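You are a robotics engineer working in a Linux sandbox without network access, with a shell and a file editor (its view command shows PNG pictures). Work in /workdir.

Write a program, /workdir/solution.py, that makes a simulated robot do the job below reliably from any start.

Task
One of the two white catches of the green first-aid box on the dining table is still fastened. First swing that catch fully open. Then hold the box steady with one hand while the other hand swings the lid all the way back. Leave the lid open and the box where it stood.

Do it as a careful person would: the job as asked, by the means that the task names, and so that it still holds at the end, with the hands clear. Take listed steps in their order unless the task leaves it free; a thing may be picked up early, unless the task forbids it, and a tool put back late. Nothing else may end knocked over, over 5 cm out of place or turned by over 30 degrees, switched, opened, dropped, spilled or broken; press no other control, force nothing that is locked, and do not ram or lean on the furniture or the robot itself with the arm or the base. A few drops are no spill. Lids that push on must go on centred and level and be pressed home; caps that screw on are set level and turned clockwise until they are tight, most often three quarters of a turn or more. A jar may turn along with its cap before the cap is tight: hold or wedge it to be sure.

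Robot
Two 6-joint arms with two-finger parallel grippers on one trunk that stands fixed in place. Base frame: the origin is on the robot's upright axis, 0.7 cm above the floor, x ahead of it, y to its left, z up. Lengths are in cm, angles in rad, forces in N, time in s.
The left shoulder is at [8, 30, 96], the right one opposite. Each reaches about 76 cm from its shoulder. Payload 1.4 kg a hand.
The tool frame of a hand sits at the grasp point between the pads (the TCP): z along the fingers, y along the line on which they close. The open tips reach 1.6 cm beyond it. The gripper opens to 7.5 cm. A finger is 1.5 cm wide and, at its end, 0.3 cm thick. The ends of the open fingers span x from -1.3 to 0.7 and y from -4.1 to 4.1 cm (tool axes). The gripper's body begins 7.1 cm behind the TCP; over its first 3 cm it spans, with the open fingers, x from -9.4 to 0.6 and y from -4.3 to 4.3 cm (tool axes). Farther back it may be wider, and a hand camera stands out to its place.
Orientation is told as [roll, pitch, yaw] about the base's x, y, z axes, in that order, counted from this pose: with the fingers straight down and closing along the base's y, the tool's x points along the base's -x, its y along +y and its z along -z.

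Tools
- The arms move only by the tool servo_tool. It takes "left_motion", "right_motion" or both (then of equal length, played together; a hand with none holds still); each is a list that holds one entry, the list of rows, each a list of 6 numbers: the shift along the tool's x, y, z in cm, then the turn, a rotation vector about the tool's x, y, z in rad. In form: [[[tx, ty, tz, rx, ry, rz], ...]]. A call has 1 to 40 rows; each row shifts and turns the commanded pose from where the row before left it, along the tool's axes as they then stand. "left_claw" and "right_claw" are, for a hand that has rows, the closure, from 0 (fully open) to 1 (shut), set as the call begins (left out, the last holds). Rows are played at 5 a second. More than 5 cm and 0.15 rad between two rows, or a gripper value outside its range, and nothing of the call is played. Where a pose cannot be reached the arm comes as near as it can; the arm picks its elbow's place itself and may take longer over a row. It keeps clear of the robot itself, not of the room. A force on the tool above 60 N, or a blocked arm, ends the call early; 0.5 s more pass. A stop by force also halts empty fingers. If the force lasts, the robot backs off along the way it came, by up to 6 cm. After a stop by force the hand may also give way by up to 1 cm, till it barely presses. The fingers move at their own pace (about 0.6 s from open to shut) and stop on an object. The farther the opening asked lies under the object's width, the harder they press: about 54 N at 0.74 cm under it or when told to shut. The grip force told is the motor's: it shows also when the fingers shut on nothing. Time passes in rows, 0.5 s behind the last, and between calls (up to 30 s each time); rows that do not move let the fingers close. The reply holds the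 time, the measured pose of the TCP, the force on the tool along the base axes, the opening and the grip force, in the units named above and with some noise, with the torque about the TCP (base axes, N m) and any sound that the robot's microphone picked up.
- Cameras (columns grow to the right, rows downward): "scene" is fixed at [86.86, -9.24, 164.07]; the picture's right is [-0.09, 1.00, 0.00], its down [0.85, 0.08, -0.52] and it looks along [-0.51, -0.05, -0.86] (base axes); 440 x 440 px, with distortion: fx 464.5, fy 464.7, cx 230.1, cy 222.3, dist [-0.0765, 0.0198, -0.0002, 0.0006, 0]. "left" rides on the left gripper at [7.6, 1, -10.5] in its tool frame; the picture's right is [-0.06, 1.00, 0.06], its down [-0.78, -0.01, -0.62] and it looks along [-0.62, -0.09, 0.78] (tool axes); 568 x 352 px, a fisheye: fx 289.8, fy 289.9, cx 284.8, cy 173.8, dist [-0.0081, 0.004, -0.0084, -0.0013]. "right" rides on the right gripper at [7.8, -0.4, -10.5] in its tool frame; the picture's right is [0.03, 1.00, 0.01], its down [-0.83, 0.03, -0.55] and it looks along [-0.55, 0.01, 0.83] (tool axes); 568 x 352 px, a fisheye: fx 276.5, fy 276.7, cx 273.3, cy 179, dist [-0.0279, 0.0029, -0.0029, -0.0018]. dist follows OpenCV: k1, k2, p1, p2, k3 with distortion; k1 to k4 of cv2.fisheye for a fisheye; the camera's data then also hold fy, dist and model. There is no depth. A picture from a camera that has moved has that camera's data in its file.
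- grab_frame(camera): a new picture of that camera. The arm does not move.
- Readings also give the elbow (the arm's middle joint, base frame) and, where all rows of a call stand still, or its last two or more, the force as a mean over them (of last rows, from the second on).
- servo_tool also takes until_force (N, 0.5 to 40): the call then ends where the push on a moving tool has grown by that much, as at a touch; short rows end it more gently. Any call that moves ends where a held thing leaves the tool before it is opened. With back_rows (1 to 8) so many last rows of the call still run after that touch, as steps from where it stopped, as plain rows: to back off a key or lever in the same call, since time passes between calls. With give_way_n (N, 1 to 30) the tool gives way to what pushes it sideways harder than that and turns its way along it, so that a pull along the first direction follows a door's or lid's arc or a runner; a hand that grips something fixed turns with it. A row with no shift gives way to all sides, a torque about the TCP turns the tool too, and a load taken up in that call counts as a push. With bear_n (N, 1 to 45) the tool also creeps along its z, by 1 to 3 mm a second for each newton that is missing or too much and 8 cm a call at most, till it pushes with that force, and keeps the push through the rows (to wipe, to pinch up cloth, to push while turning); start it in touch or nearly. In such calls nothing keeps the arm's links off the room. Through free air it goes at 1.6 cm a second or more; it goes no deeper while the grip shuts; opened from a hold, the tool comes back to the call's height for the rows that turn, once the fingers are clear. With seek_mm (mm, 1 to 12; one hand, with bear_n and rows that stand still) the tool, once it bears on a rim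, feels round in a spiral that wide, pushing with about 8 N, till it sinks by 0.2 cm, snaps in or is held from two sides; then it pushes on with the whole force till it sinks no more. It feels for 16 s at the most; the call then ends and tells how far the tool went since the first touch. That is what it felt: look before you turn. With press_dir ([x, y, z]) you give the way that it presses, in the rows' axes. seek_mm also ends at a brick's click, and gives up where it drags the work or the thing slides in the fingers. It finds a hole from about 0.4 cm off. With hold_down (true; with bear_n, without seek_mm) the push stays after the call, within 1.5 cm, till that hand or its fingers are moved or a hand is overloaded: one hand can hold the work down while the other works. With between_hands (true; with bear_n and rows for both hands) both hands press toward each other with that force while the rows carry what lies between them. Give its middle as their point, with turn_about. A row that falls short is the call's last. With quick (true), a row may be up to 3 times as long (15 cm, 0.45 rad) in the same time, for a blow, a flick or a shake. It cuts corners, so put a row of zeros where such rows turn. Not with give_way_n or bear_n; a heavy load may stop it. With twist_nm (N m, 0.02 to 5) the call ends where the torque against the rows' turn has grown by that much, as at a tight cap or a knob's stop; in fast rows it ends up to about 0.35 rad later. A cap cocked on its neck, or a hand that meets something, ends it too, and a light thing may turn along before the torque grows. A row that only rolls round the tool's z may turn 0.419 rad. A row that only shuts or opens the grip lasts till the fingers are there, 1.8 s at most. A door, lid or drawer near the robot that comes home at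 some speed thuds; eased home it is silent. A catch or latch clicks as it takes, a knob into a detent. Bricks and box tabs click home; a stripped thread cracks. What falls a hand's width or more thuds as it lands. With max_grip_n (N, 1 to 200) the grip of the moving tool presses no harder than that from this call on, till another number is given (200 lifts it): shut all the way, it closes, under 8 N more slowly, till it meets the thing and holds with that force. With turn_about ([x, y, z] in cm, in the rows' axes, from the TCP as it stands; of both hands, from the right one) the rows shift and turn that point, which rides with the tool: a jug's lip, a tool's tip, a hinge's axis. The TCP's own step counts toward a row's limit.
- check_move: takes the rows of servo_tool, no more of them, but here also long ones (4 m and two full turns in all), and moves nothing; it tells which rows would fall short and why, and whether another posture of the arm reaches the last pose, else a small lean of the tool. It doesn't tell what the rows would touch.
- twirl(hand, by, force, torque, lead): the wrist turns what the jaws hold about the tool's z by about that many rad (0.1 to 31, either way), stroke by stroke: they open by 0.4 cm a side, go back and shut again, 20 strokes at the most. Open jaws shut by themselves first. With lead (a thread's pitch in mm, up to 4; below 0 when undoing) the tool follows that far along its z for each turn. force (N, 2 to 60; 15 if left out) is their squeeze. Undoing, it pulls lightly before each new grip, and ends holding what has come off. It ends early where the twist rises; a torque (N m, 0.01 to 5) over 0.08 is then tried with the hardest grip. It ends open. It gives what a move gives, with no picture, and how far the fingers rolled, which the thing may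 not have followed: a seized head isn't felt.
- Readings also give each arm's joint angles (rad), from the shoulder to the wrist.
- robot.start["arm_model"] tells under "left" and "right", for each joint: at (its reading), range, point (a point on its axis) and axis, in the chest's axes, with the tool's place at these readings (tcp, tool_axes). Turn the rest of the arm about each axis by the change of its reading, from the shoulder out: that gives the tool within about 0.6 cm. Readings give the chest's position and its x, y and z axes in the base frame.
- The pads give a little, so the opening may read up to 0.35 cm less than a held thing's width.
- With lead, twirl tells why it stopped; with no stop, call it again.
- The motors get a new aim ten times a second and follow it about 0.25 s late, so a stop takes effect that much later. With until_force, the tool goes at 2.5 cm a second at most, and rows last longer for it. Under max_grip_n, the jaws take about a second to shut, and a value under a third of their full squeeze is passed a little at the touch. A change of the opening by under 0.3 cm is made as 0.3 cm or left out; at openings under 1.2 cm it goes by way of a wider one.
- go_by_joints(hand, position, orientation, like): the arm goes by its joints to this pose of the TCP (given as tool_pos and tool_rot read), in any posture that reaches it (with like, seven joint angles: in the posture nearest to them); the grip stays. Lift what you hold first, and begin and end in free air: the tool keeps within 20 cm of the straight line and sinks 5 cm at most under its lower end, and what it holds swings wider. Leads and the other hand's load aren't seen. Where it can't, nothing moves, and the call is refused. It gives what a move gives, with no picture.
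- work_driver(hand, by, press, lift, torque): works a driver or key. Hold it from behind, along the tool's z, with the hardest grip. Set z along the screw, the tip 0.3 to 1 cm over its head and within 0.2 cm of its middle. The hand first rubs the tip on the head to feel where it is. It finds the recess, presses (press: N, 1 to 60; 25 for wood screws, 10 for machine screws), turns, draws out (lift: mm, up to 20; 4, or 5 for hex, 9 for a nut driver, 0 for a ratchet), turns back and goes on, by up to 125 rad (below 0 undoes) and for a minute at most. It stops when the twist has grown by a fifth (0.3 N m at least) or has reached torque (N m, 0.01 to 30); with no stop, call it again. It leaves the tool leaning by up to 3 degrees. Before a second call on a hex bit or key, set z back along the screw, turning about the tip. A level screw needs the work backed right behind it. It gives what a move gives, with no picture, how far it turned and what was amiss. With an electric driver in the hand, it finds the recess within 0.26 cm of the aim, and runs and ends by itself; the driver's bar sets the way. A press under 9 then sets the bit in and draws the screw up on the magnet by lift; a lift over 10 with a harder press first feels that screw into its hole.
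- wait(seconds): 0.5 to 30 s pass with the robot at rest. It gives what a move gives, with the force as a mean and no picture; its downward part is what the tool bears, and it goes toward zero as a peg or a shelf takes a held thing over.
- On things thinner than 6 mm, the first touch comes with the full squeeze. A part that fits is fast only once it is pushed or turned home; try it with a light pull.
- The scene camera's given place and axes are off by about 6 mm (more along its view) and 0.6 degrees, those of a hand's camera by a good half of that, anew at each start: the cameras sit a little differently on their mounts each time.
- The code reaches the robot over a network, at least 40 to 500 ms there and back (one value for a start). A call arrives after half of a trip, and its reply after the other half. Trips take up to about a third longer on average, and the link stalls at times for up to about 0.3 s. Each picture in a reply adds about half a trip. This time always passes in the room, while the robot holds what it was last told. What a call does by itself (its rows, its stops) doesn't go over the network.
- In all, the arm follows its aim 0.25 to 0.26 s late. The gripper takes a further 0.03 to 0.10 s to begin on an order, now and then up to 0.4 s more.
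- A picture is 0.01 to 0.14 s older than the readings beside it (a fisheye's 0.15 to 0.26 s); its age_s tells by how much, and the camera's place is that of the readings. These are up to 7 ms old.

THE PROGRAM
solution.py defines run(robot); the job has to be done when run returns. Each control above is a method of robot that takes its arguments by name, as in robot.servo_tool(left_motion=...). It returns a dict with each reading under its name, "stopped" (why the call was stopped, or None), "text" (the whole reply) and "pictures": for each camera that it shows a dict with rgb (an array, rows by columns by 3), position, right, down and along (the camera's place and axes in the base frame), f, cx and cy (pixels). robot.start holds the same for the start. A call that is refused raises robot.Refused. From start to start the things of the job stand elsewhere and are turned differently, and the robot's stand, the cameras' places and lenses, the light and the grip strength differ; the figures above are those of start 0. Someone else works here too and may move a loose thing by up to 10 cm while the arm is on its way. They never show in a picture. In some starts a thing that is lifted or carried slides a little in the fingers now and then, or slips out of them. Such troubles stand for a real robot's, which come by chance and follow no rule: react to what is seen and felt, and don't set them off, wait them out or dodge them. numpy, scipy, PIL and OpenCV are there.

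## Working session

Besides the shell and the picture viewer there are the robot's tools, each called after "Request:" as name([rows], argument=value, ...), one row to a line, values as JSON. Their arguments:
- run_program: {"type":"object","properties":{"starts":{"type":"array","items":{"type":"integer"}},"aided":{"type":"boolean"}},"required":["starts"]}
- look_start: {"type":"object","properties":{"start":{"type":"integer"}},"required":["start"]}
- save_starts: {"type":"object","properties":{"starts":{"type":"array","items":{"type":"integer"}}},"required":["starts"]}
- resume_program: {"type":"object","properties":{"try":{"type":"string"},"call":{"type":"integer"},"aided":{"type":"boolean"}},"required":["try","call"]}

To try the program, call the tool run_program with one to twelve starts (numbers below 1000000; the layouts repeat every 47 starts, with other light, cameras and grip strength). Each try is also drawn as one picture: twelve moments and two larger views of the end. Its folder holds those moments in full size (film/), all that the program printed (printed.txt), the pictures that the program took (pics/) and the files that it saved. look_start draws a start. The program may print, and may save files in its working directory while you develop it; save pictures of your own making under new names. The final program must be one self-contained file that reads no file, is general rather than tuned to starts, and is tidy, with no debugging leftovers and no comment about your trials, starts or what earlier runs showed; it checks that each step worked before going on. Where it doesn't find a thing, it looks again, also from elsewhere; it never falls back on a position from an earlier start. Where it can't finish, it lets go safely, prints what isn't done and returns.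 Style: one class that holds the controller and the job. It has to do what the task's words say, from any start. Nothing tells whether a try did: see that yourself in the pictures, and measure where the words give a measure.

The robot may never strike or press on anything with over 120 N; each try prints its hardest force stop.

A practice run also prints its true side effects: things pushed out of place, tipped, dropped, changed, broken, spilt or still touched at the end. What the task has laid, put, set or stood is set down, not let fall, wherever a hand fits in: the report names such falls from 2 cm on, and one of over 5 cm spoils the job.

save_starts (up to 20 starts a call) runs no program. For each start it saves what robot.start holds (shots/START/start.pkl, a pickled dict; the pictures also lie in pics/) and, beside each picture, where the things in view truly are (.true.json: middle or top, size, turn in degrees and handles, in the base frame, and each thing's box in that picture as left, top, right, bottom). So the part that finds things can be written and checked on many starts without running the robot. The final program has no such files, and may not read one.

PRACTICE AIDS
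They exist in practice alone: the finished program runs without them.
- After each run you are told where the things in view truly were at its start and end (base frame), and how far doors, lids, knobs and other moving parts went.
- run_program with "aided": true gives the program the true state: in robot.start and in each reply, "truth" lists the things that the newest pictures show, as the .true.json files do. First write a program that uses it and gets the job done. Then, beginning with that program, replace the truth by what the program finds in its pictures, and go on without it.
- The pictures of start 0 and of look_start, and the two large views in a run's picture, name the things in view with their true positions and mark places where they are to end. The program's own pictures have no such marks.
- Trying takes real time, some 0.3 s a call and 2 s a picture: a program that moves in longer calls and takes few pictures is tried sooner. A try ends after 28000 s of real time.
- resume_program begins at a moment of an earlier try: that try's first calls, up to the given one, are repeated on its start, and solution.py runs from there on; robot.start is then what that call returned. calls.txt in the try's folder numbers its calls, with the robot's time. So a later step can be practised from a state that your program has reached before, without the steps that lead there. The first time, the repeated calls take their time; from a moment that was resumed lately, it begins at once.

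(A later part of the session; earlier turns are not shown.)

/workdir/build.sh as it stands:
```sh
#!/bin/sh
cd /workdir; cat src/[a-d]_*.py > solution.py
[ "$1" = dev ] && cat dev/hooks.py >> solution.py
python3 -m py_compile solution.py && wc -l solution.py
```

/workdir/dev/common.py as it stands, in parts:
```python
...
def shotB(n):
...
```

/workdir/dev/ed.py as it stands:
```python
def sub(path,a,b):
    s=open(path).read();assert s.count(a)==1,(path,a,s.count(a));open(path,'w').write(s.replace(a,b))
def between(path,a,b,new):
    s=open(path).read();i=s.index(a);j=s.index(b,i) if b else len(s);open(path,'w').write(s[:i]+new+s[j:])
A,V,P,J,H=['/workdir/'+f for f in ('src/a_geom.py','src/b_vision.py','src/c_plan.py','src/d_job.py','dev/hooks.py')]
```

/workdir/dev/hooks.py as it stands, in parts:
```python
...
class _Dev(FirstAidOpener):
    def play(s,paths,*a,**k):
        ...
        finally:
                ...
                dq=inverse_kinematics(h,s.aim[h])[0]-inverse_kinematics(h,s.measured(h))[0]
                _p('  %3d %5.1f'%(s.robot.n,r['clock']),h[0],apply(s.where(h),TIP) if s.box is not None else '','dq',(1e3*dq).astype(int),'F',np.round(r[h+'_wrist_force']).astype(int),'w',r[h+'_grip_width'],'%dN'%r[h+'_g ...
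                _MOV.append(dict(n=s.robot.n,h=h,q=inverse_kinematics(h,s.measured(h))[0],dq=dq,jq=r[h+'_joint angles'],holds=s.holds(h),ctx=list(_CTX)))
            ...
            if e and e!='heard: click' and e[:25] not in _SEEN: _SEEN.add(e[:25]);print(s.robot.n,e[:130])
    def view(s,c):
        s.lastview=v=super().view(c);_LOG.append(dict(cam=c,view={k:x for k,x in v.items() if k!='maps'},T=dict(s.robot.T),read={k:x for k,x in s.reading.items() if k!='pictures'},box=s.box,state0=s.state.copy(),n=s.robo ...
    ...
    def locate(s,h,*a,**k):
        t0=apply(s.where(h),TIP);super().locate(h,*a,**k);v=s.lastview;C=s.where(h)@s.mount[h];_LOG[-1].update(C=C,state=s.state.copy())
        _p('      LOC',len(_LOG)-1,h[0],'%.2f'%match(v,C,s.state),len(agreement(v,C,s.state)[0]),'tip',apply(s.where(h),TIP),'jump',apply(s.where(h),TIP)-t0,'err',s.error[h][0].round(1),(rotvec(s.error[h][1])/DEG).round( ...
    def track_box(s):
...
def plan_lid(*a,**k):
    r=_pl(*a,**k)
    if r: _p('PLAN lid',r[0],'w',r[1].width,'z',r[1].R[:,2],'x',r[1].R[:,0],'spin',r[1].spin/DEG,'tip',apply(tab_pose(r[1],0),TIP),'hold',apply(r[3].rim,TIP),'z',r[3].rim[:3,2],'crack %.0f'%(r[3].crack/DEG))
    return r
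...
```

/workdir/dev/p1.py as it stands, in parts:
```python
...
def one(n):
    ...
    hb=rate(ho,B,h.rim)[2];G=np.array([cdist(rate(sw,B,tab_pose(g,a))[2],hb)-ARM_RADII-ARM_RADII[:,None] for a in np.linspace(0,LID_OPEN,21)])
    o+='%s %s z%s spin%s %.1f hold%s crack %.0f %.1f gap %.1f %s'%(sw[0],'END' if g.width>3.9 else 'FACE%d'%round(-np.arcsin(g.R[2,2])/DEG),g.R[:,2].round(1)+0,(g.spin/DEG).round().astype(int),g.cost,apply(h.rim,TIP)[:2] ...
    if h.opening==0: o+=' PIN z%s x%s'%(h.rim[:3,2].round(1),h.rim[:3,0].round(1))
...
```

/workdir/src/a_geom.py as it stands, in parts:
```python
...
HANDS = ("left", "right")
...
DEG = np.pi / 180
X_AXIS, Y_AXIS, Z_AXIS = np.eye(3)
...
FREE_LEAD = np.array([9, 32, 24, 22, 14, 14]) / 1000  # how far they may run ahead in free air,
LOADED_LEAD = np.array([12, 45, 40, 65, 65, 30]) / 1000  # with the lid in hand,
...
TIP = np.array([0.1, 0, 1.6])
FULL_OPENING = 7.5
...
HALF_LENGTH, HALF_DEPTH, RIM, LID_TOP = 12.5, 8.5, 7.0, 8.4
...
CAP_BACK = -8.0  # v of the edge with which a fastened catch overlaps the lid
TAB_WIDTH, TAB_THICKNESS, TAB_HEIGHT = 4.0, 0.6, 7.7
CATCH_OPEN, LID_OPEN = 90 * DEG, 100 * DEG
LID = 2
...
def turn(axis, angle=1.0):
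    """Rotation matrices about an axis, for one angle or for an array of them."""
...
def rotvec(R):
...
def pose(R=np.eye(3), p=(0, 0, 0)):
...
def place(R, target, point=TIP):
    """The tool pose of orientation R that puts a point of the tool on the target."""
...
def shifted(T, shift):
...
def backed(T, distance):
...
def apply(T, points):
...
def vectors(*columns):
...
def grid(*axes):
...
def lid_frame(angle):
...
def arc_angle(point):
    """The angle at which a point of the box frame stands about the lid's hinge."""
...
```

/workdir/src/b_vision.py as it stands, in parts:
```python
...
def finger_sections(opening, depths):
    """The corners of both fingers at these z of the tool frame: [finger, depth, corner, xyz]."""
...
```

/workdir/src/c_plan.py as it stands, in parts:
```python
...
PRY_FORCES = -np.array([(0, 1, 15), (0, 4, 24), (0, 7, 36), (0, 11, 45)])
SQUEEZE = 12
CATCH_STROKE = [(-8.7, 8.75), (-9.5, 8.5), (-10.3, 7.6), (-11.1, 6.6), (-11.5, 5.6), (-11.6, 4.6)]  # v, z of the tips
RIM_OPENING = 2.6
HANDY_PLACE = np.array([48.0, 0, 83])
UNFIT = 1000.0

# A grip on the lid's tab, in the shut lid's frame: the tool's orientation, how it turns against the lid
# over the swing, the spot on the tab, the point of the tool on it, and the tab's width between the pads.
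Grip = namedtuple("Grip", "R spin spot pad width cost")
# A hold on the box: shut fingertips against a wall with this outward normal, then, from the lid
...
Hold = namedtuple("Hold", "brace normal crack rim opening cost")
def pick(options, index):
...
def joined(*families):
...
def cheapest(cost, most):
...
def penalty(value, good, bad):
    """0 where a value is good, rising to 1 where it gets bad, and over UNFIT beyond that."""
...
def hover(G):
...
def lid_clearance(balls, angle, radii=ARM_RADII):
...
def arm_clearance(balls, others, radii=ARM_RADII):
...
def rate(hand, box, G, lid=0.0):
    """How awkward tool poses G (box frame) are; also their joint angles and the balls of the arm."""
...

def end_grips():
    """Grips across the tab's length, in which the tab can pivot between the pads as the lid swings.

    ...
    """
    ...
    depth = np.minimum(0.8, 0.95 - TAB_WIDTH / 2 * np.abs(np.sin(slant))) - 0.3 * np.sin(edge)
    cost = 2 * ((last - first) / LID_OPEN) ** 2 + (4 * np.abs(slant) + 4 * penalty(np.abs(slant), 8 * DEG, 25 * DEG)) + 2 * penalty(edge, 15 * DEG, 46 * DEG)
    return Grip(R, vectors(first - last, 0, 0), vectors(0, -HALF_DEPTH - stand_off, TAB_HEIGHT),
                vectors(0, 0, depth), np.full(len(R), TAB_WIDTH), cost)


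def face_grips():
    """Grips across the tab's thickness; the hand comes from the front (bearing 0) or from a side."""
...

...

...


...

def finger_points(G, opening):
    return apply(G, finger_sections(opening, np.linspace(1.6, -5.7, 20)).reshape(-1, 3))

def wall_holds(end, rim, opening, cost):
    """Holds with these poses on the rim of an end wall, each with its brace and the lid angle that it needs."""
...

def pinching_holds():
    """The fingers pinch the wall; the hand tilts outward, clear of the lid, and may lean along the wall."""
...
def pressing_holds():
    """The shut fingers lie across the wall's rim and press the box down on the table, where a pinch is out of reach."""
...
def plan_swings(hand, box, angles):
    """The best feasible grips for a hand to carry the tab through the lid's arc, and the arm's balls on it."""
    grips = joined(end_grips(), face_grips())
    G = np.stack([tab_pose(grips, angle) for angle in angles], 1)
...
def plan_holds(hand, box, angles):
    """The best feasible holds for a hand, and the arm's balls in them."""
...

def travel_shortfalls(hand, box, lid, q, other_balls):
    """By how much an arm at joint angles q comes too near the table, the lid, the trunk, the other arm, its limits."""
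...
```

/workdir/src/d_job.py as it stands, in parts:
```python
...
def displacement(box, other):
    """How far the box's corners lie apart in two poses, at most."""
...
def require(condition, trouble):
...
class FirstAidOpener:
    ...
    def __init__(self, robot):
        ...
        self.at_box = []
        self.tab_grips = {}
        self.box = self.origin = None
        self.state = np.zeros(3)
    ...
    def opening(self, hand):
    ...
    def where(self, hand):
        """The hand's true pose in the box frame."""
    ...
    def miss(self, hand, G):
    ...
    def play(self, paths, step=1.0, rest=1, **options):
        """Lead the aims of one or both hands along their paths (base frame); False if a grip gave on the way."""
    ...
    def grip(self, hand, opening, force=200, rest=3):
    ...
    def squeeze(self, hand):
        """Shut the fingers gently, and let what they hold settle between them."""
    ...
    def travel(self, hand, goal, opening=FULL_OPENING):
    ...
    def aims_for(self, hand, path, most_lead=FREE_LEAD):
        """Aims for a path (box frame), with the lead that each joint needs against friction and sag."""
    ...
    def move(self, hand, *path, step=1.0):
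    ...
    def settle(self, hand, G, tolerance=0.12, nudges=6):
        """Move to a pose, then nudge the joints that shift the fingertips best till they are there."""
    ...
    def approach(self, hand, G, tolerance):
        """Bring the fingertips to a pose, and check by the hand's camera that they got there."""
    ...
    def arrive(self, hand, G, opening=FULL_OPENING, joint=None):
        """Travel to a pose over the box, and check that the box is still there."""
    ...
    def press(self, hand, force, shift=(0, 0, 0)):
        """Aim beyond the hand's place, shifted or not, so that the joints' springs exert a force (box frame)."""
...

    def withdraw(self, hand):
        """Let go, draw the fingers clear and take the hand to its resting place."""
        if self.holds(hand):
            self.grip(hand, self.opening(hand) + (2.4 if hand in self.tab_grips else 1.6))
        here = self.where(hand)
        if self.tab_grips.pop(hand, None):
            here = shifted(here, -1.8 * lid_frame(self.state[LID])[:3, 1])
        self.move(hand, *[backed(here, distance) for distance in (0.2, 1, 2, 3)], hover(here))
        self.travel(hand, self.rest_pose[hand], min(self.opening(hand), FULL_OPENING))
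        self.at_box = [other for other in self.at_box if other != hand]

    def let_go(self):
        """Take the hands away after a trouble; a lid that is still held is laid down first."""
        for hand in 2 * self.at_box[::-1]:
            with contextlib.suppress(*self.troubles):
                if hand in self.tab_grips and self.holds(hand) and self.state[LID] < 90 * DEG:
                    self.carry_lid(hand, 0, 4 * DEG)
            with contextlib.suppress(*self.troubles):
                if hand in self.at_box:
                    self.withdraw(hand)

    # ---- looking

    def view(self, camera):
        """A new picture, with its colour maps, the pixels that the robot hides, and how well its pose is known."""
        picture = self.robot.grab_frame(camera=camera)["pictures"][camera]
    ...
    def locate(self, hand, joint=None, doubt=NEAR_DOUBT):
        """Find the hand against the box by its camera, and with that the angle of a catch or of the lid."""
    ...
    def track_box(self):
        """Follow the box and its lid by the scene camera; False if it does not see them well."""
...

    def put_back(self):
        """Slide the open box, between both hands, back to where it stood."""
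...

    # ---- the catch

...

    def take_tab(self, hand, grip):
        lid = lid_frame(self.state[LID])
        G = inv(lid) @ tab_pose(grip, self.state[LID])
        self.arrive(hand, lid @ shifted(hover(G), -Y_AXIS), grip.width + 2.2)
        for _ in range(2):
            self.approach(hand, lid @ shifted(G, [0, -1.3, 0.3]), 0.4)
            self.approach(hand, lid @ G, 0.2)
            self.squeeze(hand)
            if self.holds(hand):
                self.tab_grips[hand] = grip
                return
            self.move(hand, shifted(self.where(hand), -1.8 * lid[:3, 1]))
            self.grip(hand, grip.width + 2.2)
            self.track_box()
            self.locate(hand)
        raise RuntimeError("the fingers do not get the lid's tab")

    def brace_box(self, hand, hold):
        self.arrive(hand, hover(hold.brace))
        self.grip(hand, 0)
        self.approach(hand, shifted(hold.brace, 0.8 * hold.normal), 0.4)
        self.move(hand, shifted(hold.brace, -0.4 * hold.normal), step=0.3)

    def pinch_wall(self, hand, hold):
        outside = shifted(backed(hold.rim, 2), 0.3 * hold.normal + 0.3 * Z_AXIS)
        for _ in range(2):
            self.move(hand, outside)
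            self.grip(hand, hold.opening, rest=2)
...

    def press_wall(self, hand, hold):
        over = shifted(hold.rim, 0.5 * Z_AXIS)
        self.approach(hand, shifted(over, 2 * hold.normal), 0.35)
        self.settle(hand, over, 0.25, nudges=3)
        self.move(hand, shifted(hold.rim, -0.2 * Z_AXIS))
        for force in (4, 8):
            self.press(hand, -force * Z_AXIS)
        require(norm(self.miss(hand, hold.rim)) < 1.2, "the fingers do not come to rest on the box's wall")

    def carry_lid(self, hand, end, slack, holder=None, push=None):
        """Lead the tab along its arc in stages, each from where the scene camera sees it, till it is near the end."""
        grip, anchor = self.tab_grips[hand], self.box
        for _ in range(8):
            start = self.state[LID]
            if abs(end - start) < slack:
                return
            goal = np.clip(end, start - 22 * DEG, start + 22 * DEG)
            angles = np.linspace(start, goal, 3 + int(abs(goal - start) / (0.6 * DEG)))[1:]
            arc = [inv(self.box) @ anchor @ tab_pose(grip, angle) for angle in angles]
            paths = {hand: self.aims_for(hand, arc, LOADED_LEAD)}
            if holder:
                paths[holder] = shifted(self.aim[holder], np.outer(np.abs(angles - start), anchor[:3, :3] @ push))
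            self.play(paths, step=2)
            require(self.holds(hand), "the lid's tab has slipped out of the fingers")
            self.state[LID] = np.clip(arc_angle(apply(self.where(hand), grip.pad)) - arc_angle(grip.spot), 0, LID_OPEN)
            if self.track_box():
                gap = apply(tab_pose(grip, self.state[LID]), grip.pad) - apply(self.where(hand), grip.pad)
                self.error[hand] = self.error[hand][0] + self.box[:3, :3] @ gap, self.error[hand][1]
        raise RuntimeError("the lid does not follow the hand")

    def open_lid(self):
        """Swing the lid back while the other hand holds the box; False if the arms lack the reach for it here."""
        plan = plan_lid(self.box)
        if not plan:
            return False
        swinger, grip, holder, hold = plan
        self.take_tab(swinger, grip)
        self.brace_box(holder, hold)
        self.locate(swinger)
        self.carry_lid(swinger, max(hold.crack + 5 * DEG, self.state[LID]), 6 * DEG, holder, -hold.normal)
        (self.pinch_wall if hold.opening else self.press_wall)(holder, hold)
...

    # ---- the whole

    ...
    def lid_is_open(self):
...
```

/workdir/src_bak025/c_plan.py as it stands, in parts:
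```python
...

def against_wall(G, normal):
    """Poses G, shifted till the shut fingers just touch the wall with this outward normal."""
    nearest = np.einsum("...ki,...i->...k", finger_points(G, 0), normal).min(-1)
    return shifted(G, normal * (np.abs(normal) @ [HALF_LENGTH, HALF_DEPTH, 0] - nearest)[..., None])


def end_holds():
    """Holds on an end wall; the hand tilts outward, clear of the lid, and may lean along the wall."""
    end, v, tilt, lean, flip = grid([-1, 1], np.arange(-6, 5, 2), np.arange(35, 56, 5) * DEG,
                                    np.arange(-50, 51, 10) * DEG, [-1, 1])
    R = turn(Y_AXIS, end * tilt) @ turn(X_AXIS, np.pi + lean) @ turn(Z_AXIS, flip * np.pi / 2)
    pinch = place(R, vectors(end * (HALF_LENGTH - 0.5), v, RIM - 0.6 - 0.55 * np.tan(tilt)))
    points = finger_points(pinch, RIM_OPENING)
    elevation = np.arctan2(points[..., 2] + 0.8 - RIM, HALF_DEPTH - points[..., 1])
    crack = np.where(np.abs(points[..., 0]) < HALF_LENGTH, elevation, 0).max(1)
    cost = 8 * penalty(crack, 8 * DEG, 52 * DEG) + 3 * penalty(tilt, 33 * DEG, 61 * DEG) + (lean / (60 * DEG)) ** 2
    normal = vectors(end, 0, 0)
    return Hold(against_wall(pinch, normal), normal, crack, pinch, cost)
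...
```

```bash
cd /workdir && cat > /tmp/e.py <<'EOF'
exec(open('/workdir/dev/ed.py').read())
sub(P,'''# A grip on the lid's tab, in the shut lid's frame: the tool's orientation, how it turns against the lid
# over the swing, the spot on the tab, the point of the tool on it, and the tab's width between the pads.
Grip = namedtuple("Grip", "R spin spot pad width cost")''','''# A grip on the lid's tab, in the shut lid's frame: the tool's orientation, how it turns against the lid over the
# swing, a spot at the tab, the point of the tool on that spot, and the opening. A grip that pinches the tab does
# not slide; one that hooks under it slides on under the lid as that rises, by so many cm / rad.
Grip = namedtuple("Grip", "R spin spot pad opening slide cost")''')
sub(P,'''    cost = 2 * ((last - first) / LID_OPEN) ** 2 + (4 * np.abs(slant) + 4 * penalty(np.abs(slant), 8 * DEG, 25 * DEG)) + 2 * penalty(edge, 15 * DEG, 46 * DEG)
''','''    cost = (4 * ((last - first) / LID_OPEN) ** 2 + 4 * np.abs(slant) + 4 * penalty(np.abs(slant), 8 * DEG, 25 * DEG)
            + 2 * penalty(edge, 15 * DEG, 46 * DEG))
''')
sub(P,"np.full(len(R), TAB_WIDTH), cost)","np.full(len(R), TAB_WIDTH + 2.2), 0 * cost, cost)")
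sub(P,"def end_grips","def pinching_grips")
between(P,"def face_grips","def finger_points",'''def hooking_grips():
    """The lower of the open fingers lifts the tab; the hand comes from the front (bearing 0) or from a side."""
    flip, bearing, dip, bank, follow, swerve = grid(
        [-1, 1], np.arange(-50, 91, 10) * DEG, np.arange(30, 55, 8) * DEG, np.arange(-20, 21, 20) * DEG,
        np.arange(-20, 61, 20) * DEG, np.arange(-30, 31, 30) * DEG)
    R = turn(Z_AXIS, -flip * bearing) @ turn(-X_AXIS, np.pi / 2 + dip) @ turn(Z_AXIS, (1 + flip) * np.pi / 2 + bank)
    spin = rotvec(turn(X_AXIS, LID_OPEN) @ turn(Z_AXIS, swerve) @ turn(-X_AXIS, follow))
    tip = TIP + vectors(0, -flip * FULL_OPENING / 2, 0)
    edges = finger_sections(0, np.linspace(1.6, -3, 24))[0]
    face = np.linspace(edges[:, 0], edges[:, 2], 6).reshape(-1, 3)
    u, v, z = np.moveaxis(apply(pose(R), face - TIP), -1, 0)
    stand_off = v.max(1) + 0.3
    under_tab = (np.abs(u) < TAB_WIDTH / 2) & (v > stand_off[:, None] - TAB_LENGTH)
    spot = vectors(0, -HALF_DEPTH - stand_off, TAB_HEIGHT - 0.8 - np.where(under_tab, z, 0).max(1))
    slide = HOOK_DEPTH * (1 - follow / LID_OPEN) / np.arctan2(-R[:, 2, 2], R[:, 1, 2])
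    slope = np.arccos(np.cos(dip) * np.cos(bank))
    cost = (follow ** 2 + swerve ** 2 + 3 * penalty(slope, 35 * DEG, 60 * DEG) + penalty(dip, 38 * DEG, 28 * DEG)
            + penalty(np.abs(bearing - 20 * DEG), 30 * DEG, 75 * DEG))
    return Grip(R, spin, spot, tip, np.full(len(R), FULL_OPENING), slide, cost)


def tab_pose(grip, angle):
    """The tool pose (box frame) of a grip on the tab, with the lid at that angle."""
    spot = grip.spot + vectors(0, np.clip(grip.slide * (angle - 8 * DEG), 0, HOOK_DEPTH), 0)
    return lid_frame(angle) @ place(turn(grip.spin, angle / LID_OPEN) @ grip.R, spot, grip.pad)


''')
sub(P,"joined(end_grips(), face_grips())","joined(pinching_grips(), hooking_grips())")
sub(P,"RIM_OPENING = 2.6\n","RIM_OPENING = 2.6\nHOOK_DEPTH = 1.8\n")
sub(A,"TAB_WIDTH, TAB_THICKNESS, TAB_HEIGHT = 4.0, 0.6, 7.7","TAB_WIDTH, TAB_LENGTH, TAB_HEIGHT = 4.0, 1.5, 7.7")
EOF
python3 /tmp/e.py; sed -i "s/'END' if g.width>3.9 else 'FACE%d'/'END' if not g.slide else 'HOOK%d'/" dev/p1.py
cat > /tmp/t.py <<'EOF'
exec(open('/workdir/dev/common.py').read())
g=hooking_grips();print(len(g.R))
G=tab_pose(g,0)
lo=apply(G,TIP)[:,2]-np.einsum('nij,nj->ni',G[:,:3,:3],g.pad)[:,2]-G[:,2,3]
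print(lo.min(),lo.max(),g.spot.min(0),g.spot.max(0),g.slide.min(),g.slide.max())
up=g.pad*[1,-1,1]
cl=[]
for a in np.linspace(0,LID_OPEN+8*DEG,12):
    G=tab_pose(g,a);p=np.einsum('nij,nj->ni',G[:,:3,:3],up)+G[:,:3,3]
    cl.append(lid_clearance(p[:,None],max(0,min(a-a*0.07,LID_OPEN)),0))
print(np.min(cl,1))
EOF
python3 /tmp/t.py; time python3 dev/p1.py
```

```text
5400
2.0712654906975754 3.247595264191647 [  0.   -10.7    3.88] [ 0.  -8.8  6.3] 0.45836623610465865 4.125296124941929
[0.   0.   0.   0.   0.   0.   0.   0.   0.   0.02 0.   0.  ]
0 [50 -13] -20 r HOOK38 z[-0.1 0.8 -0.6] spin[120 0 0] 0.2 hold[-12 -6] crack 14 1.3 gap 8.3 [0 14 9]
1 [51 0] -177 l HOOK38 z[0. 0.8 -0.6] spin[117 -23 28] 0.5 hold[12 -4] crack 16 1.3 gap 7.3 [0 14 4]
2 [50 -1] 172 l HOOK38 z[-0.3 0.7 -0.6] spin[120 0 0] 0.4 hold[12 -2] crack 15 1.6 gap 7.6 [0 14 4]
3 [46 2] -111 l HOOK38 z[0.1 0.8 -0.6] spin[100 0 0] 0.0 hold[12 -6] crack 13 1.0 gap 8.6 [0 14 14]
4 [49 11] -168 l HOOK38 z[0. 0.8 -0.6] spin[120 0 0] 0.2 hold[12 -4] crack 16 1.5 gap 7.3 [0 14 4]
5 [47 -2] 158 r END z[-0.1 -0.5 -0.8] spin[40 0 0] 2.3 hold[12 -6] crack 12 0.9 gap 7.7 [0 7 0]
6 [55 10] -34 r HOOK30 z[0. 0.9 -0.5] spin[120 0 0] 1.1 hold[-12 -6] crack 13 1.0 gap 7.9 [1 9 14]
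7 [48 2] 148 r END z[-0.1 -0.6 -0.8] spin[40 0 0] 5.3 hold[12 -6] crack 12 0.9 gap 7.6 [0 7 0]
8 [55 5] 84 l END z[-0.1 -0.6 -0.8] spin[48 0 0] 8.0 hold[-12 -2] crack 15 1.4 gap 11.1 [0 2 6]
9 [ 57 -12] 45 NONE
10 [51 -2] 63 r HOOK38 z[0.8 0. -0.6] spin[100 0 0] 1.8 hold[12 0] crack 34 6.6 gap 16.4 [0 5 1]
11 [54 -2] -27 r HOOK38 z[-0.3 0.7 -0.6] spin[117 23 -28] 0.5 hold[-12 -6] crack 12 0.9 gap 8.6 [12 14 15]
12 [59  1] 52 NONE
13 [55 -2] -178 l HOOK38 z[-0.1 0.8 -0.6] spin[117 -23 28] 0.8 hold[12 -2] crack 15 1.4 gap 7.4 [0 14 4]
14 [47 2] 34 l END z[0. -0.6 -0.8] spin[50 0 0] 2.9 hold[-12 -6] crack 12 0.9 gap 9.0 [0 2 5]
15 [47 10] 167 l HOOK38 z[-0.7 0.4 -0.6] spin[100 0 0] 0.3 hold[12 2] crack 39 5.5 gap 4.4 [0 14 4]
16 [48 7] 118 l HOOK38 z[-0.8 0.1 -0.6] spin[100 0 0] 0.7 hold[-12 -2] crack 27 5.4 gap 15.5 [0 0 6]
17 [57 -2] -113 l HOOK38 z[0.3 0.7 -0.6] spin[120 0 0] 0.4 hold[12 -6] crack 13 1.0 gap 9.7 [0 6 5]
18 [58 -5] 168 l HOOK30 z[-0.6 0.7 -0.5] spin[120 0 0] 1.4 hold[12 0] crack 18 1.6 gap 5.8 [0 4 1]
19 [51 11] 151 l HOOK38 z[-0.7 0.3 -0.6] spin[100 0 0] 0.4 hold[12 0] crack 27 7.1 gap 7.7 [0 14 0] PIN z[-0.5 -0.6 -0.5] x[-0.7 0.7 -0.]
20 [53 2] 70 l END z[-0.1 -0.6 -0.8] spin[48 0 0] 8.5 hold[-12 -6] crack 12 0.9 gap 10.2 [0 2 5]
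21 [55 10] 42 l END z[0.1 -0.6 -0.8] spin[44 0 0] 4.7 hold[-12 -6] crack 12 0.9 gap 7.6 [0 2 5]
22 [53 8] -179 l HOOK38 z[-0.3 0.7 -0.6] spin[120 0 0] 0.4 hold[12 -2] crack 15 1.4 gap 7.6 [0 14 4]
23 [54 3] 41 r HOOK38 z[0.8 0.1 -0.6] spin[100 0 0] 0.8 hold[-12 0] crack 27 6.9 gap 7.3 [0 14 5] PIN z[0.5 -0.6 -0.5] x[0.7 0.7 -0.]
24 [51 10] -84 l HOOK38 z[0.4 0.7 -0.6] spin[100 0 0] 0.0 hold[12 -6] crack 13 1.0 gap 10.4 [0 6 5]
25 [53 7] 53 l END z[0. -0.6 -0.8] spin[50 0 0] 5.5 hold[-12 -6] crack 12 0.9 gap 8.9 [0 2 5]
26 [54 -5] 130 r END z[0. -0.6 -0.8] spin[50 0 0] 7.0 hold[12 -6] crack 12 0.9 gap 8.9 [0 7 0]
27 [60 -12] -59 r HOOK38 z[0. 0.8 -0.6] spin[120 0 0] 0.2 hold[-12 -6] crack 13 1.0 gap 7.5 [0 4 2]
28 [57 -4] 43 r HOOK30 z[0.9 0. -0.5] spin[100 0 0] 2.2 hold[-12 0] crack 27 6.9 gap 5.7 [0 16 9] PIN z[0.5 -0.6 -0.5] x[0.7 0.7 -0.]
29 [54 -7] 26 r HOOK38 z[0.8 0. -0.6] spin[100 0 0] 1.2 hold[-12 2] crack 28 3.4 gap 5.2 [0 17 15]
30 [56 -5] -57 r HOOK38 z[-0.1 0.8 -0.6] spin[120 0 0] 0.2 hold[-12 -6] crack 13 1.0 gap 8.6 [0 14 14]
31 [44 0] -28 r HOOK38 z[0.1 0.8 -0.6] spin[100 0 0] 0.0 hold[-12 0] crack 27 3.0 gap 8.6 [0 14 14]
32 [52 14] 88 l END z[0. -0.6 -0.8] spin[60 0 0] 3.1 hold[-12 -2] crack 15 1.4 gap 9.9 [0 2 6]
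33 [51 5] 84 l END z[0. -0.6 -0.8] spin[70 0 0] 5.4 hold[-12 -6] crack 14 1.0 gap 8.9 [0 2 5]
34 [48 10] 56 l END z[0. -0.5 -0.8] spin[60 0 0] 2.2 hold[-12 -6] crack 12 0.9 gap 9.0 [0 2 5]
35 [52 -7] -157 l HOOK38 z[-0.1 0.8 -0.6] spin[120 0 0] 0.4 hold[12 -6] crack 14 1.0 gap 7.5 [0 4 5]
36 [56 3] -143 l HOOK38 z[0. 0.8 -0.6] spin[120 0 0] 0.4 hold[12 -6] crack 13 1.0 gap 8.3 [0 4 5]
37 [46 5] 46 l END z[0. -0.5 -0.8] spin[50 0 0] 2.0 hold[-12 -6] crack 12 0.9 gap 9.0 [0 2 5]
38 [55 -11] 148 l HOOK30 z[-0.7 0.6 -0.5] spin[120 0 0] 1.9 hold[12 2] crack 28 3.4 gap 7.4 [0 17 15]
39 [44 6] 22 l END z[0.1 -0.4 -0.9] spin[36 0 0] 1.4 hold[-12 -6] crack 12 1.1 gap 7.7 [0 2 5]
real	1m35.403s
user	2m5.959s
sys	0m17.531s
```

```bash
cd /workdir && cat > dev/p10.py <<'EOF'
exec(open('/workdir/dev/common.py').read())
angles = np.linspace(0, LID_OPEN, 11)
for n in map(int,sys.argv[1:]):
    B=shotB(n)
    for sw,ho in itertools.permutations(HANDS):
        g,sb=plan_swings(sw,B,angles);H=list(plan_holds(ho,B,angles))
        o=[n,sw,'grips',len(sb),g.cost[:1].round(1),'holds',len(H),[round(h[0].cost,1) for h in H[:1]]]
        if len(sb) and H:
            gaps=np.array([np.c_[arm_clearance(sb[:, ::2], hb), arm_clearance(sb[:, 0], hv)].min(1) for h,hb,hv in H]);o+=['gap',gaps.max().round(1)]
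        print(*o)
EOF
python3 dev/p10.py 9 12 28 18; sed -n '/^def back_holds/,/^def plan_swings/p' src_bak025/c_plan.py
```

```text
9 left grips 0 [] holds 160 [np.float64(0.9)]
9 right grips 300 [1.3] holds 0 []
12 left grips 0 [] holds 160 [np.float64(0.9)]
12 right grips 37 [4.] holds 8 [np.float64(11.4)] gap -0.2
28 left grips 0 [] holds 160 [np.float64(0.9)]
28 right grips 271 [1.2] holds 10 [np.float64(9.5)] gap 4.6
18 left grips 124 [0.8] holds 160 [np.float64(0.9)] gap 12.6
18 right grips 19 [6.2] holds 160 [np.float64(1.0)] gap 7.8
def back_holds():
    """Holds against the back wall throughout the swing, for when no end wall can be reached."""
    u, tilt, heading, flip = grid(np.arange(-10, 11, 5), np.arange(50, 71, 10) * DEG,
                                  np.arange(-40, 41, 20) * DEG, [-1, 1])
    R = turn(Z_AXIS, heading) @ turn(X_AXIS, np.pi - tilt) @ turn(Z_AXIS, (1 + flip) * np.pi / 2)
    normal = np.tile(Y_AXIS, (len(R), 1))
    brace = against_wall(place(R, vectors(u, HALF_DEPTH, RIM - 2.5)), normal)
    return Hold(brace, normal, np.full(len(R), LID_OPEN), brace, 15 + np.abs(u) / 10 + heading ** 2)


def plan_swings(hand, box, angles):
```

```bash
cd /workdir && grep -c hooking_grips src/c_plan.py && cat > /tmp/e.py <<'EOF'
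exec(open('/workdir/dev/ed.py').read())
between(P,"def tab_pose","def finger_points",'''def tab_spot(grip, angle):
    return grip.spot + vectors(0, np.clip(grip.slide * (angle - 8 * DEG), 0, HOOK_DEPTH), 0)


def tab_pose(grip, angle):
    """The tool pose (box frame) of a grip on the tab, with the lid at that angle."""
    return lid_frame(angle) @ place(turn(grip.spin, angle / LID_OPEN) @ grip.R, tab_spot(grip, angle), grip.pad)


''')
sub(P,'''    return Grip(R, spin, spot, tip, np.full(len(R), FULL_OPENING), slide, cost)
''','''    grips = Grip(R, spin, spot, tip, np.full(len(R), FULL_OPENING), slide, cost)
    upper_tip = (tip * [1, -1, 1])[:, None]
    room = [lid_clearance(apply(tab_pose(grips, 1.07 * angle), upper_tip), angle, 0) for angle in SWING_ANGLES]
    return grips._replace(cost=cost + penalty(np.min(room, axis=0), 3, 1.8))
''')
sub(P,"RIM_OPENING = 2.6\n","SWING_ANGLES = np.linspace(0, LID_OPEN, 11)\nRIM_OPENING = 2.6\n")
between(P,"def wall_holds","def pinching_holds",'''def against_wall(G, normal):
    """Tool poses, shifted so that their shut fingers touch the walls with these outward normals."""
    gap = (finger_points(G, 0) * normal[:, None]).sum(2).min(1) - np.abs(normal) @ [HALF_LENGTH, HALF_DEPTH, 0]
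    return shifted(G, -gap[:, None] * normal)


def wall_holds(end, rim, opening, cost):
    """Holds with these poses on the rim of an end wall, each with its brace and the lid angle that it needs."""
    points = finger_points(rim, opening)
    elevation = np.arctan2(points[..., 2] + (0.8 if opening else 1.6) - RIM, HALF_DEPTH - points[..., 1])
    crack = np.where(np.abs(points[..., 0]) < HALF_LENGTH, elevation, 0).max(1)
    normal = vectors(end, 0, 0)
    brace = against_wall(shifted(rim, vectors(0, 0, RIM - 1.2 - apply(rim, TIP)[:, 2])), normal)
    return Hold(brace, normal, crack, rim, np.full(len(rim), opening), cost + 8 * penalty(crack, 8 * DEG, 52 * DEG))


''')
between(P,"def plan_swings","def travel_shortfalls",'''def backing_holds():
    """The shut fingers stay against the back wall, which the swing pushes on them, where no end is within reach."""
    u, tilt, heading, roll = grid(np.arange(-10, 11, 5), np.arange(40, 71, 10) * DEG,
                                  np.arange(-40, 41, 20) * DEG, np.arange(0, 360, 30) * DEG)
    R = turn(Z_AXIS, heading) @ turn(X_AXIS, np.pi - tilt) @ turn(Z_AXIS, roll)
    normal = np.tile(Y_AXIS, (len(R), 1))
    brace = against_wall(place(R, vectors(u, HALF_DEPTH, RIM - 2.5)), normal)
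    return Hold(brace, normal, np.full(len(R), LID_OPEN), brace, 0 * u, 16 + np.abs(u) / 10 + heading ** 2)


def plan_swings(hand, box):
    """The best feasible grips for a hand to carry the tab through the lid's arc, and the arm's balls on it."""
    grips = joined(pinching_grips(), hooking_grips())
    grips = pick(grips, cheapest(grips.cost + rate(hand, box, tab_pose(grips, 0))[0], 2500))
    G = np.stack([tab_pose(grips, angle) for angle in SWING_ANGLES], 1)
    cost, q, balls = rate(hand, box, G, SWING_ANGLES)
    cost = (grips.cost + cost.max(1) + cost.mean(1) + penalty(np.abs(np.diff(q, axis=1)).max((1, 2)), 0.3, 0.7)
            + 0.3 * rate(hand, box, hover(G[:, 0]))[0] + 0.3 * rate(hand, box, backed(G[:, -1], 4), LID_OPEN)[0])
    keep = cheapest(cost, 300)
    return pick(grips._replace(cost=cost), keep), balls[keep]


def plan_holds(hand, box):
    """The best feasible holds for a hand, and the arm's balls in them."""
    for holds in (pinching_holds(), pressing_holds(), backing_holds()):
        holds = pick(holds, cheapest(holds.cost + rate(hand, box, holds.rim)[0], 1500))
        cost, _, balls = rate(hand, box, holds.rim)
        swept = np.min([lid_clearance(balls, angle) for angle in SWING_ANGLES], axis=0)
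        hover_cost, _, hover_balls = rate(hand, box, hover(holds.brace))
        cost += holds.cost + penalty(swept, 1.5, 0.2) + 0.3 * rate(hand, box, holds.brace)[0] + 0.3 * hover_cost
        for i in cheapest(cost, 80):
            yield pick(holds._replace(cost=cost), i), balls[i], hover_balls[i]


def plan_lid(box):
    """Which hand swings the lid with what grip, and how the other one holds the box."""
    plans = []
    for swinger, holder in itertools.permutations(HANDS):
        grips, swing_balls = plan_swings(swinger, box)
        for hold, hold_balls, hover_balls in plan_holds(holder, box) if len(swing_balls) else ():
            gap = np.c_[arm_clearance(swing_balls[:, ::2], hold_balls), arm_clearance(swing_balls[:, 0], hover_balls)]
            cost = hold.cost + grips.cost + 4 * penalty(gap.min(1), 8, 3.5)
            plans += [(cost[i], swinger, pick(grips, i), holder, hold) for i in cheapest(cost, 1)]
    return min(plans, key=lambda plan: plan[0])[1:] if plans else None


''')
# ---- job
sub(J,"        self.tab_grips = {}\n","        self.tab_grips, self.braces = {}, {}\n")
between(J,"    def withdraw","    # ---- looking",'''    def withdraw(self, hand):
        """Let go, draw the fingers clear and take the hand to its resting place."""
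        grip, lid = self.tab_grips.pop(hand, None), self.state[LID]
        self.braces.pop(hand, None)
        if self.holds(hand):
            self.grip(hand, self.opening(hand) + (2.4 if grip else 1.6))
        way = [self.where(hand)]
        if grip:
            shifts = [[0, 0, -2 * np.sin(lid)], [0, -3, -2 * np.sin(lid)]] if grip.slide else [[0, -1.8, 0]]
            way = shifted(way[0], shifts @ lid_frame(lid)[:3, :3].T)
        self.move(hand, *way, *[backed(way[-1], distance) for distance in (1, 2, 3)], hover(way[-1]))
        self.travel(hand, self.rest_pose[hand], min(self.opening(hand), FULL_OPENING))
        self.at_box = [other for other in self.at_box if other != hand]

    def let_go(self):
        """Take the hands away after a trouble; a lid that is still carried is laid down first."""
        for hand in 2 * self.at_box[::-1]:
            with contextlib.suppress(*self.troubles):
                if self.carries_lid(hand) and self.state[LID] < 90 * DEG:
                    self.carry_lid(hand, -3 * DEG, 4 * DEG)
            with contextlib.suppress(*self.troubles):
                if hand in self.at_box:
                    self.withdraw(hand)

''')
between(J,"    def put_back","    # ---- the catch",'''    def put_back(self, hand):
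        """Slide the open box, by the wall that the hand holds, back to where it stood."""
        for _ in range(3):
            if not (self.holds(hand) and self.track_box()) or displacement(self.box, self.origin) < 1.5:
                return
            self.play({hand: [self.origin @ inv(self.box) @ self.aim[hand]]}, step=0.3)
            self.box = self.origin

''')
between(J,"    def take_tab","    def pinch_wall",'''    def take_tab(self, hand, grip):
        """Set the lower finger under the tab, or pinch it."""
        G = tab_pose(grip, self.state[LID])
        outward = lid_frame(self.state[LID])[:3, :3] @ ([0, -2.3, 0] if grip.slide else [0, -1.3, 0.3])
        self.arrive(hand, hover(shifted(G, outward)), grip.opening)
        for _ in range(2):
            self.approach(hand, shifted(G, outward), 0.4)
            self.approach(hand, G, 0.25 if grip.slide else 0.2)
            if not grip.slide:
                self.squeeze(hand)
            if grip.slide or self.holds(hand):
                self.tab_grips[hand] = grip
                return
            self.move(hand, shifted(self.where(hand), 1.4 * outward))
            self.grip(hand, grip.opening)
            self.track_box()
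            self.locate(hand)
        raise RuntimeError("the fingers do not get the lid's tab")

    def brace_box(self, hand, hold):
        self.arrive(hand, hover(hold.brace))
        self.grip(hand, 0)
        self.approach(hand, shifted(hold.brace, 0.8 * hold.normal), 0.4)
        self.move(hand, shifted(hold.brace, -0.4 * hold.normal), step=0.3)
        self.braces[hand] = -self.box[:3, :3] @ hold.normal

''')
between(J,"    def press_wall","    # ---- the whole",'''    def press_wall(self, hand, hold):
        over = shifted(hold.rim, 1.2 * Z_AXIS)
        self.approach(hand, shifted(over, 2 * hold.normal), 0.4)
        self.settle(hand, over, 0.25, nudges=3)
        require(norm(self.miss(hand, over)) < 0.6, "the fingers do not get over the box's wall")
        self.move(hand, shifted(hold.rim, -0.2 * Z_AXIS), step=0.5)
        self.press(hand, -HOLDING_FORCE * Z_AXIS)
        require(norm(self.miss(hand, hold.rim)) < 1.4, "the fingers do not come to rest on the box's wall")

    def hand_angle(self, hand):
        """The lid's angle, to judge by the hand at its tab."""
        grip = self.tab_grips[hand]
        return arc_angle(apply(self.where(hand), grip.pad)) - arc_angle(tab_spot(grip, self.state[LID]))

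    def carries_lid(self, hand):
        grip = self.tab_grips.get(hand)
        return grip and (self.hand_angle(hand) < self.state[LID] + 16 * DEG if grip.slide else self.holds(hand))

    def watch_tab(self, hand):
        """See where the lid has got to, and where the hand is against it."""
        grip = self.tab_grips[hand]
        if self.track_box() and self.holds(hand):
            gap = apply(tab_pose(grip, self.state[LID]), grip.pad) - apply(self.where(hand), grip.pad)
            self.error[hand] = self.error[hand][0] + self.box[:3, :3] @ gap, self.error[hand][1]
        else:
            with contextlib.suppress(RuntimeError):
                self.locate(hand)

    def carry_lid(self, hand, end, slack):
        """Lead the tab along its arc, in stages with a look after each, till the lid is near the end angle."""
        grip = self.tab_grips[hand]
        for _ in range(9):
            way, start = np.clip(end - self.state[LID], -22 * DEG, 22 * DEG), self.hand_angle(hand)
            if abs(way) < slack:
                return
            steps = np.linspace(0, way, 3 + int(abs(way) / (0.7 * DEG)))[1:]
            arc = [tab_pose(grip, start + step) for step in steps]
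            paths = {hand: self.aims_for(hand, arc, FREE_LEAD if grip.slide else LOADED_LEAD)}
            for holder, inward in self.braces.items():
                paths[holder] = shifted(self.aim[holder], BRACE_CREEP * np.outer(np.abs(steps), inward))
            self.play(paths, step=2)
            self.state[LID] = np.clip(self.state[LID] + self.hand_angle(hand) - start, 0, LID_OPEN)
            self.watch_tab(hand)
            require(self.carries_lid(hand) or self.lid_is_open(), "the lid has slipped off the fingers")
        raise RuntimeError("the lid does not follow the hand")

    def open_lid(self):
        """Swing the lid back while the other hand holds the box; False if the arms lack the reach for it here."""
        plan = plan_lid(self.box)
        if not plan:
            return False
        swinger, grip, holder, hold = plan
        self.take_tab(swinger, grip)
        self.brace_box(holder, hold)
        self.track_box()
        self.locate(swinger)
        if hold.crack < LID_OPEN:
            self.carry_lid(swinger, max(hold.crack + 5 * DEG, self.state[LID]), 6 * DEG)
            del self.braces[holder]
            (self.pinch_wall if hold.opening else self.press_wall)(holder, hold)
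        self.carry_lid(swinger, LID_OPEN + 3 * DEG, 4 * DEG)
        self.withdraw(swinger)
        self.put_back(holder)
        self.withdraw(holder)
        return True

''')
sub(P,"SQUEEZE = 12\n","SQUEEZE, HOLDING_FORCE = 12, 7\nBRACE_CREEP = 0.8  # how far a bracing hand presses on as the lid rises, in cm / rad\n")
sub(H,"'w',r[1].width","'slide %.1f'%r[1].slide,'spot',r[1].spot")
sub(H,"apply(s.where(h),TIP) if s.box is not None else ''","s.dbg(h)")
sub(H,"    def view(s,c):","""    def dbg(s,h):
        if s.box is None: return ''
        g=s.tab_grips.get(h)
        if not g: return apply(s.where(h),TIP)
        a=s.hand_angle(h);return 'a %.1f off %s'%(a/DEG,(apply(lid_frame(-a)@s.where(h),g.pad)-tab_spot(g,a))[:2])
    def view(s,c):""")
sub(H,"'tip',apply(s.where(h),TIP),'jump'","s.dbg(h),'jump'")
EOF
python3 /tmp/e.py && ./build.sh dev && time python3 dev/p1.py 9 12 28 19 23 6 15 29
```

```text
2
1348 solution.py
9 [57 -12] 45 r HOOK30 z[0.9 0. -0.5] spin[100 0 0] 2.0 hold[-10 11] crack 100 18.4 gap 5.0 [20 14 17] PIN z[0.4 -0.5 -0.8] x[0.8 0.6 0.]
12 [59 1] 52 r HOOK30 z[0.9 0. -0.5] spin[80 0 0] 4.1 hold[-10 10] crack 100 18.8 gap 7.5 [20 14 17] PIN z[0.5 -0.6 -0.6] x[0.8 0.6 0.]
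28 [57 -4] 43 r HOOK30 z[0.9 0. -0.5] spin[100 0 0] 2.2 hold[-12 0] crack 32 7.9 gap 5.7 [0 16 9] PIN z[0.5 -0.6 -0.5] x[0.7 0.7 -0.]
19 [51 11] 151 l HOOK38 z[-0.7 0.3 -0.6] spin[100 0 0] 0.5 hold[12 0] crack 32 8.1 gap 7.7 [0 14 0] PIN z[-0.5 -0.6 -0.5] x[-0.7 0.7 -0.]
23 [54 3] 41 r HOOK38 z[0.8 0.1 -0.6] spin[100 0 0] 0.8 hold[-12 0] crack 32 7.9 gap 7.3 [0 14 5] PIN z[0.5 -0.6 -0.5] x[0.7 0.7 -0.]
6 [55 10] -34 r HOOK30 z[0. 0.9 -0.5] spin[120 0 0] 1.1 hold[-12 -6] crack 13 1.0 gap 7.9 [1 9 14]
15 [47 10] 167 l HOOK38 z[-0.7 0.3 -0.6] spin[80 0 0] 0.6 hold[12 2] crack 39 5.5 gap 4.7 [0 14 4]
29 [54 -7] 26 r HOOK38 z[0.8 0. -0.6] spin[100 0 0] 1.2 hold[-12 2] crack 28 3.4 gap 5.2 [0 17 15]
real	0m7.060s
user	0m8.926s
sys	0m1.827s
```

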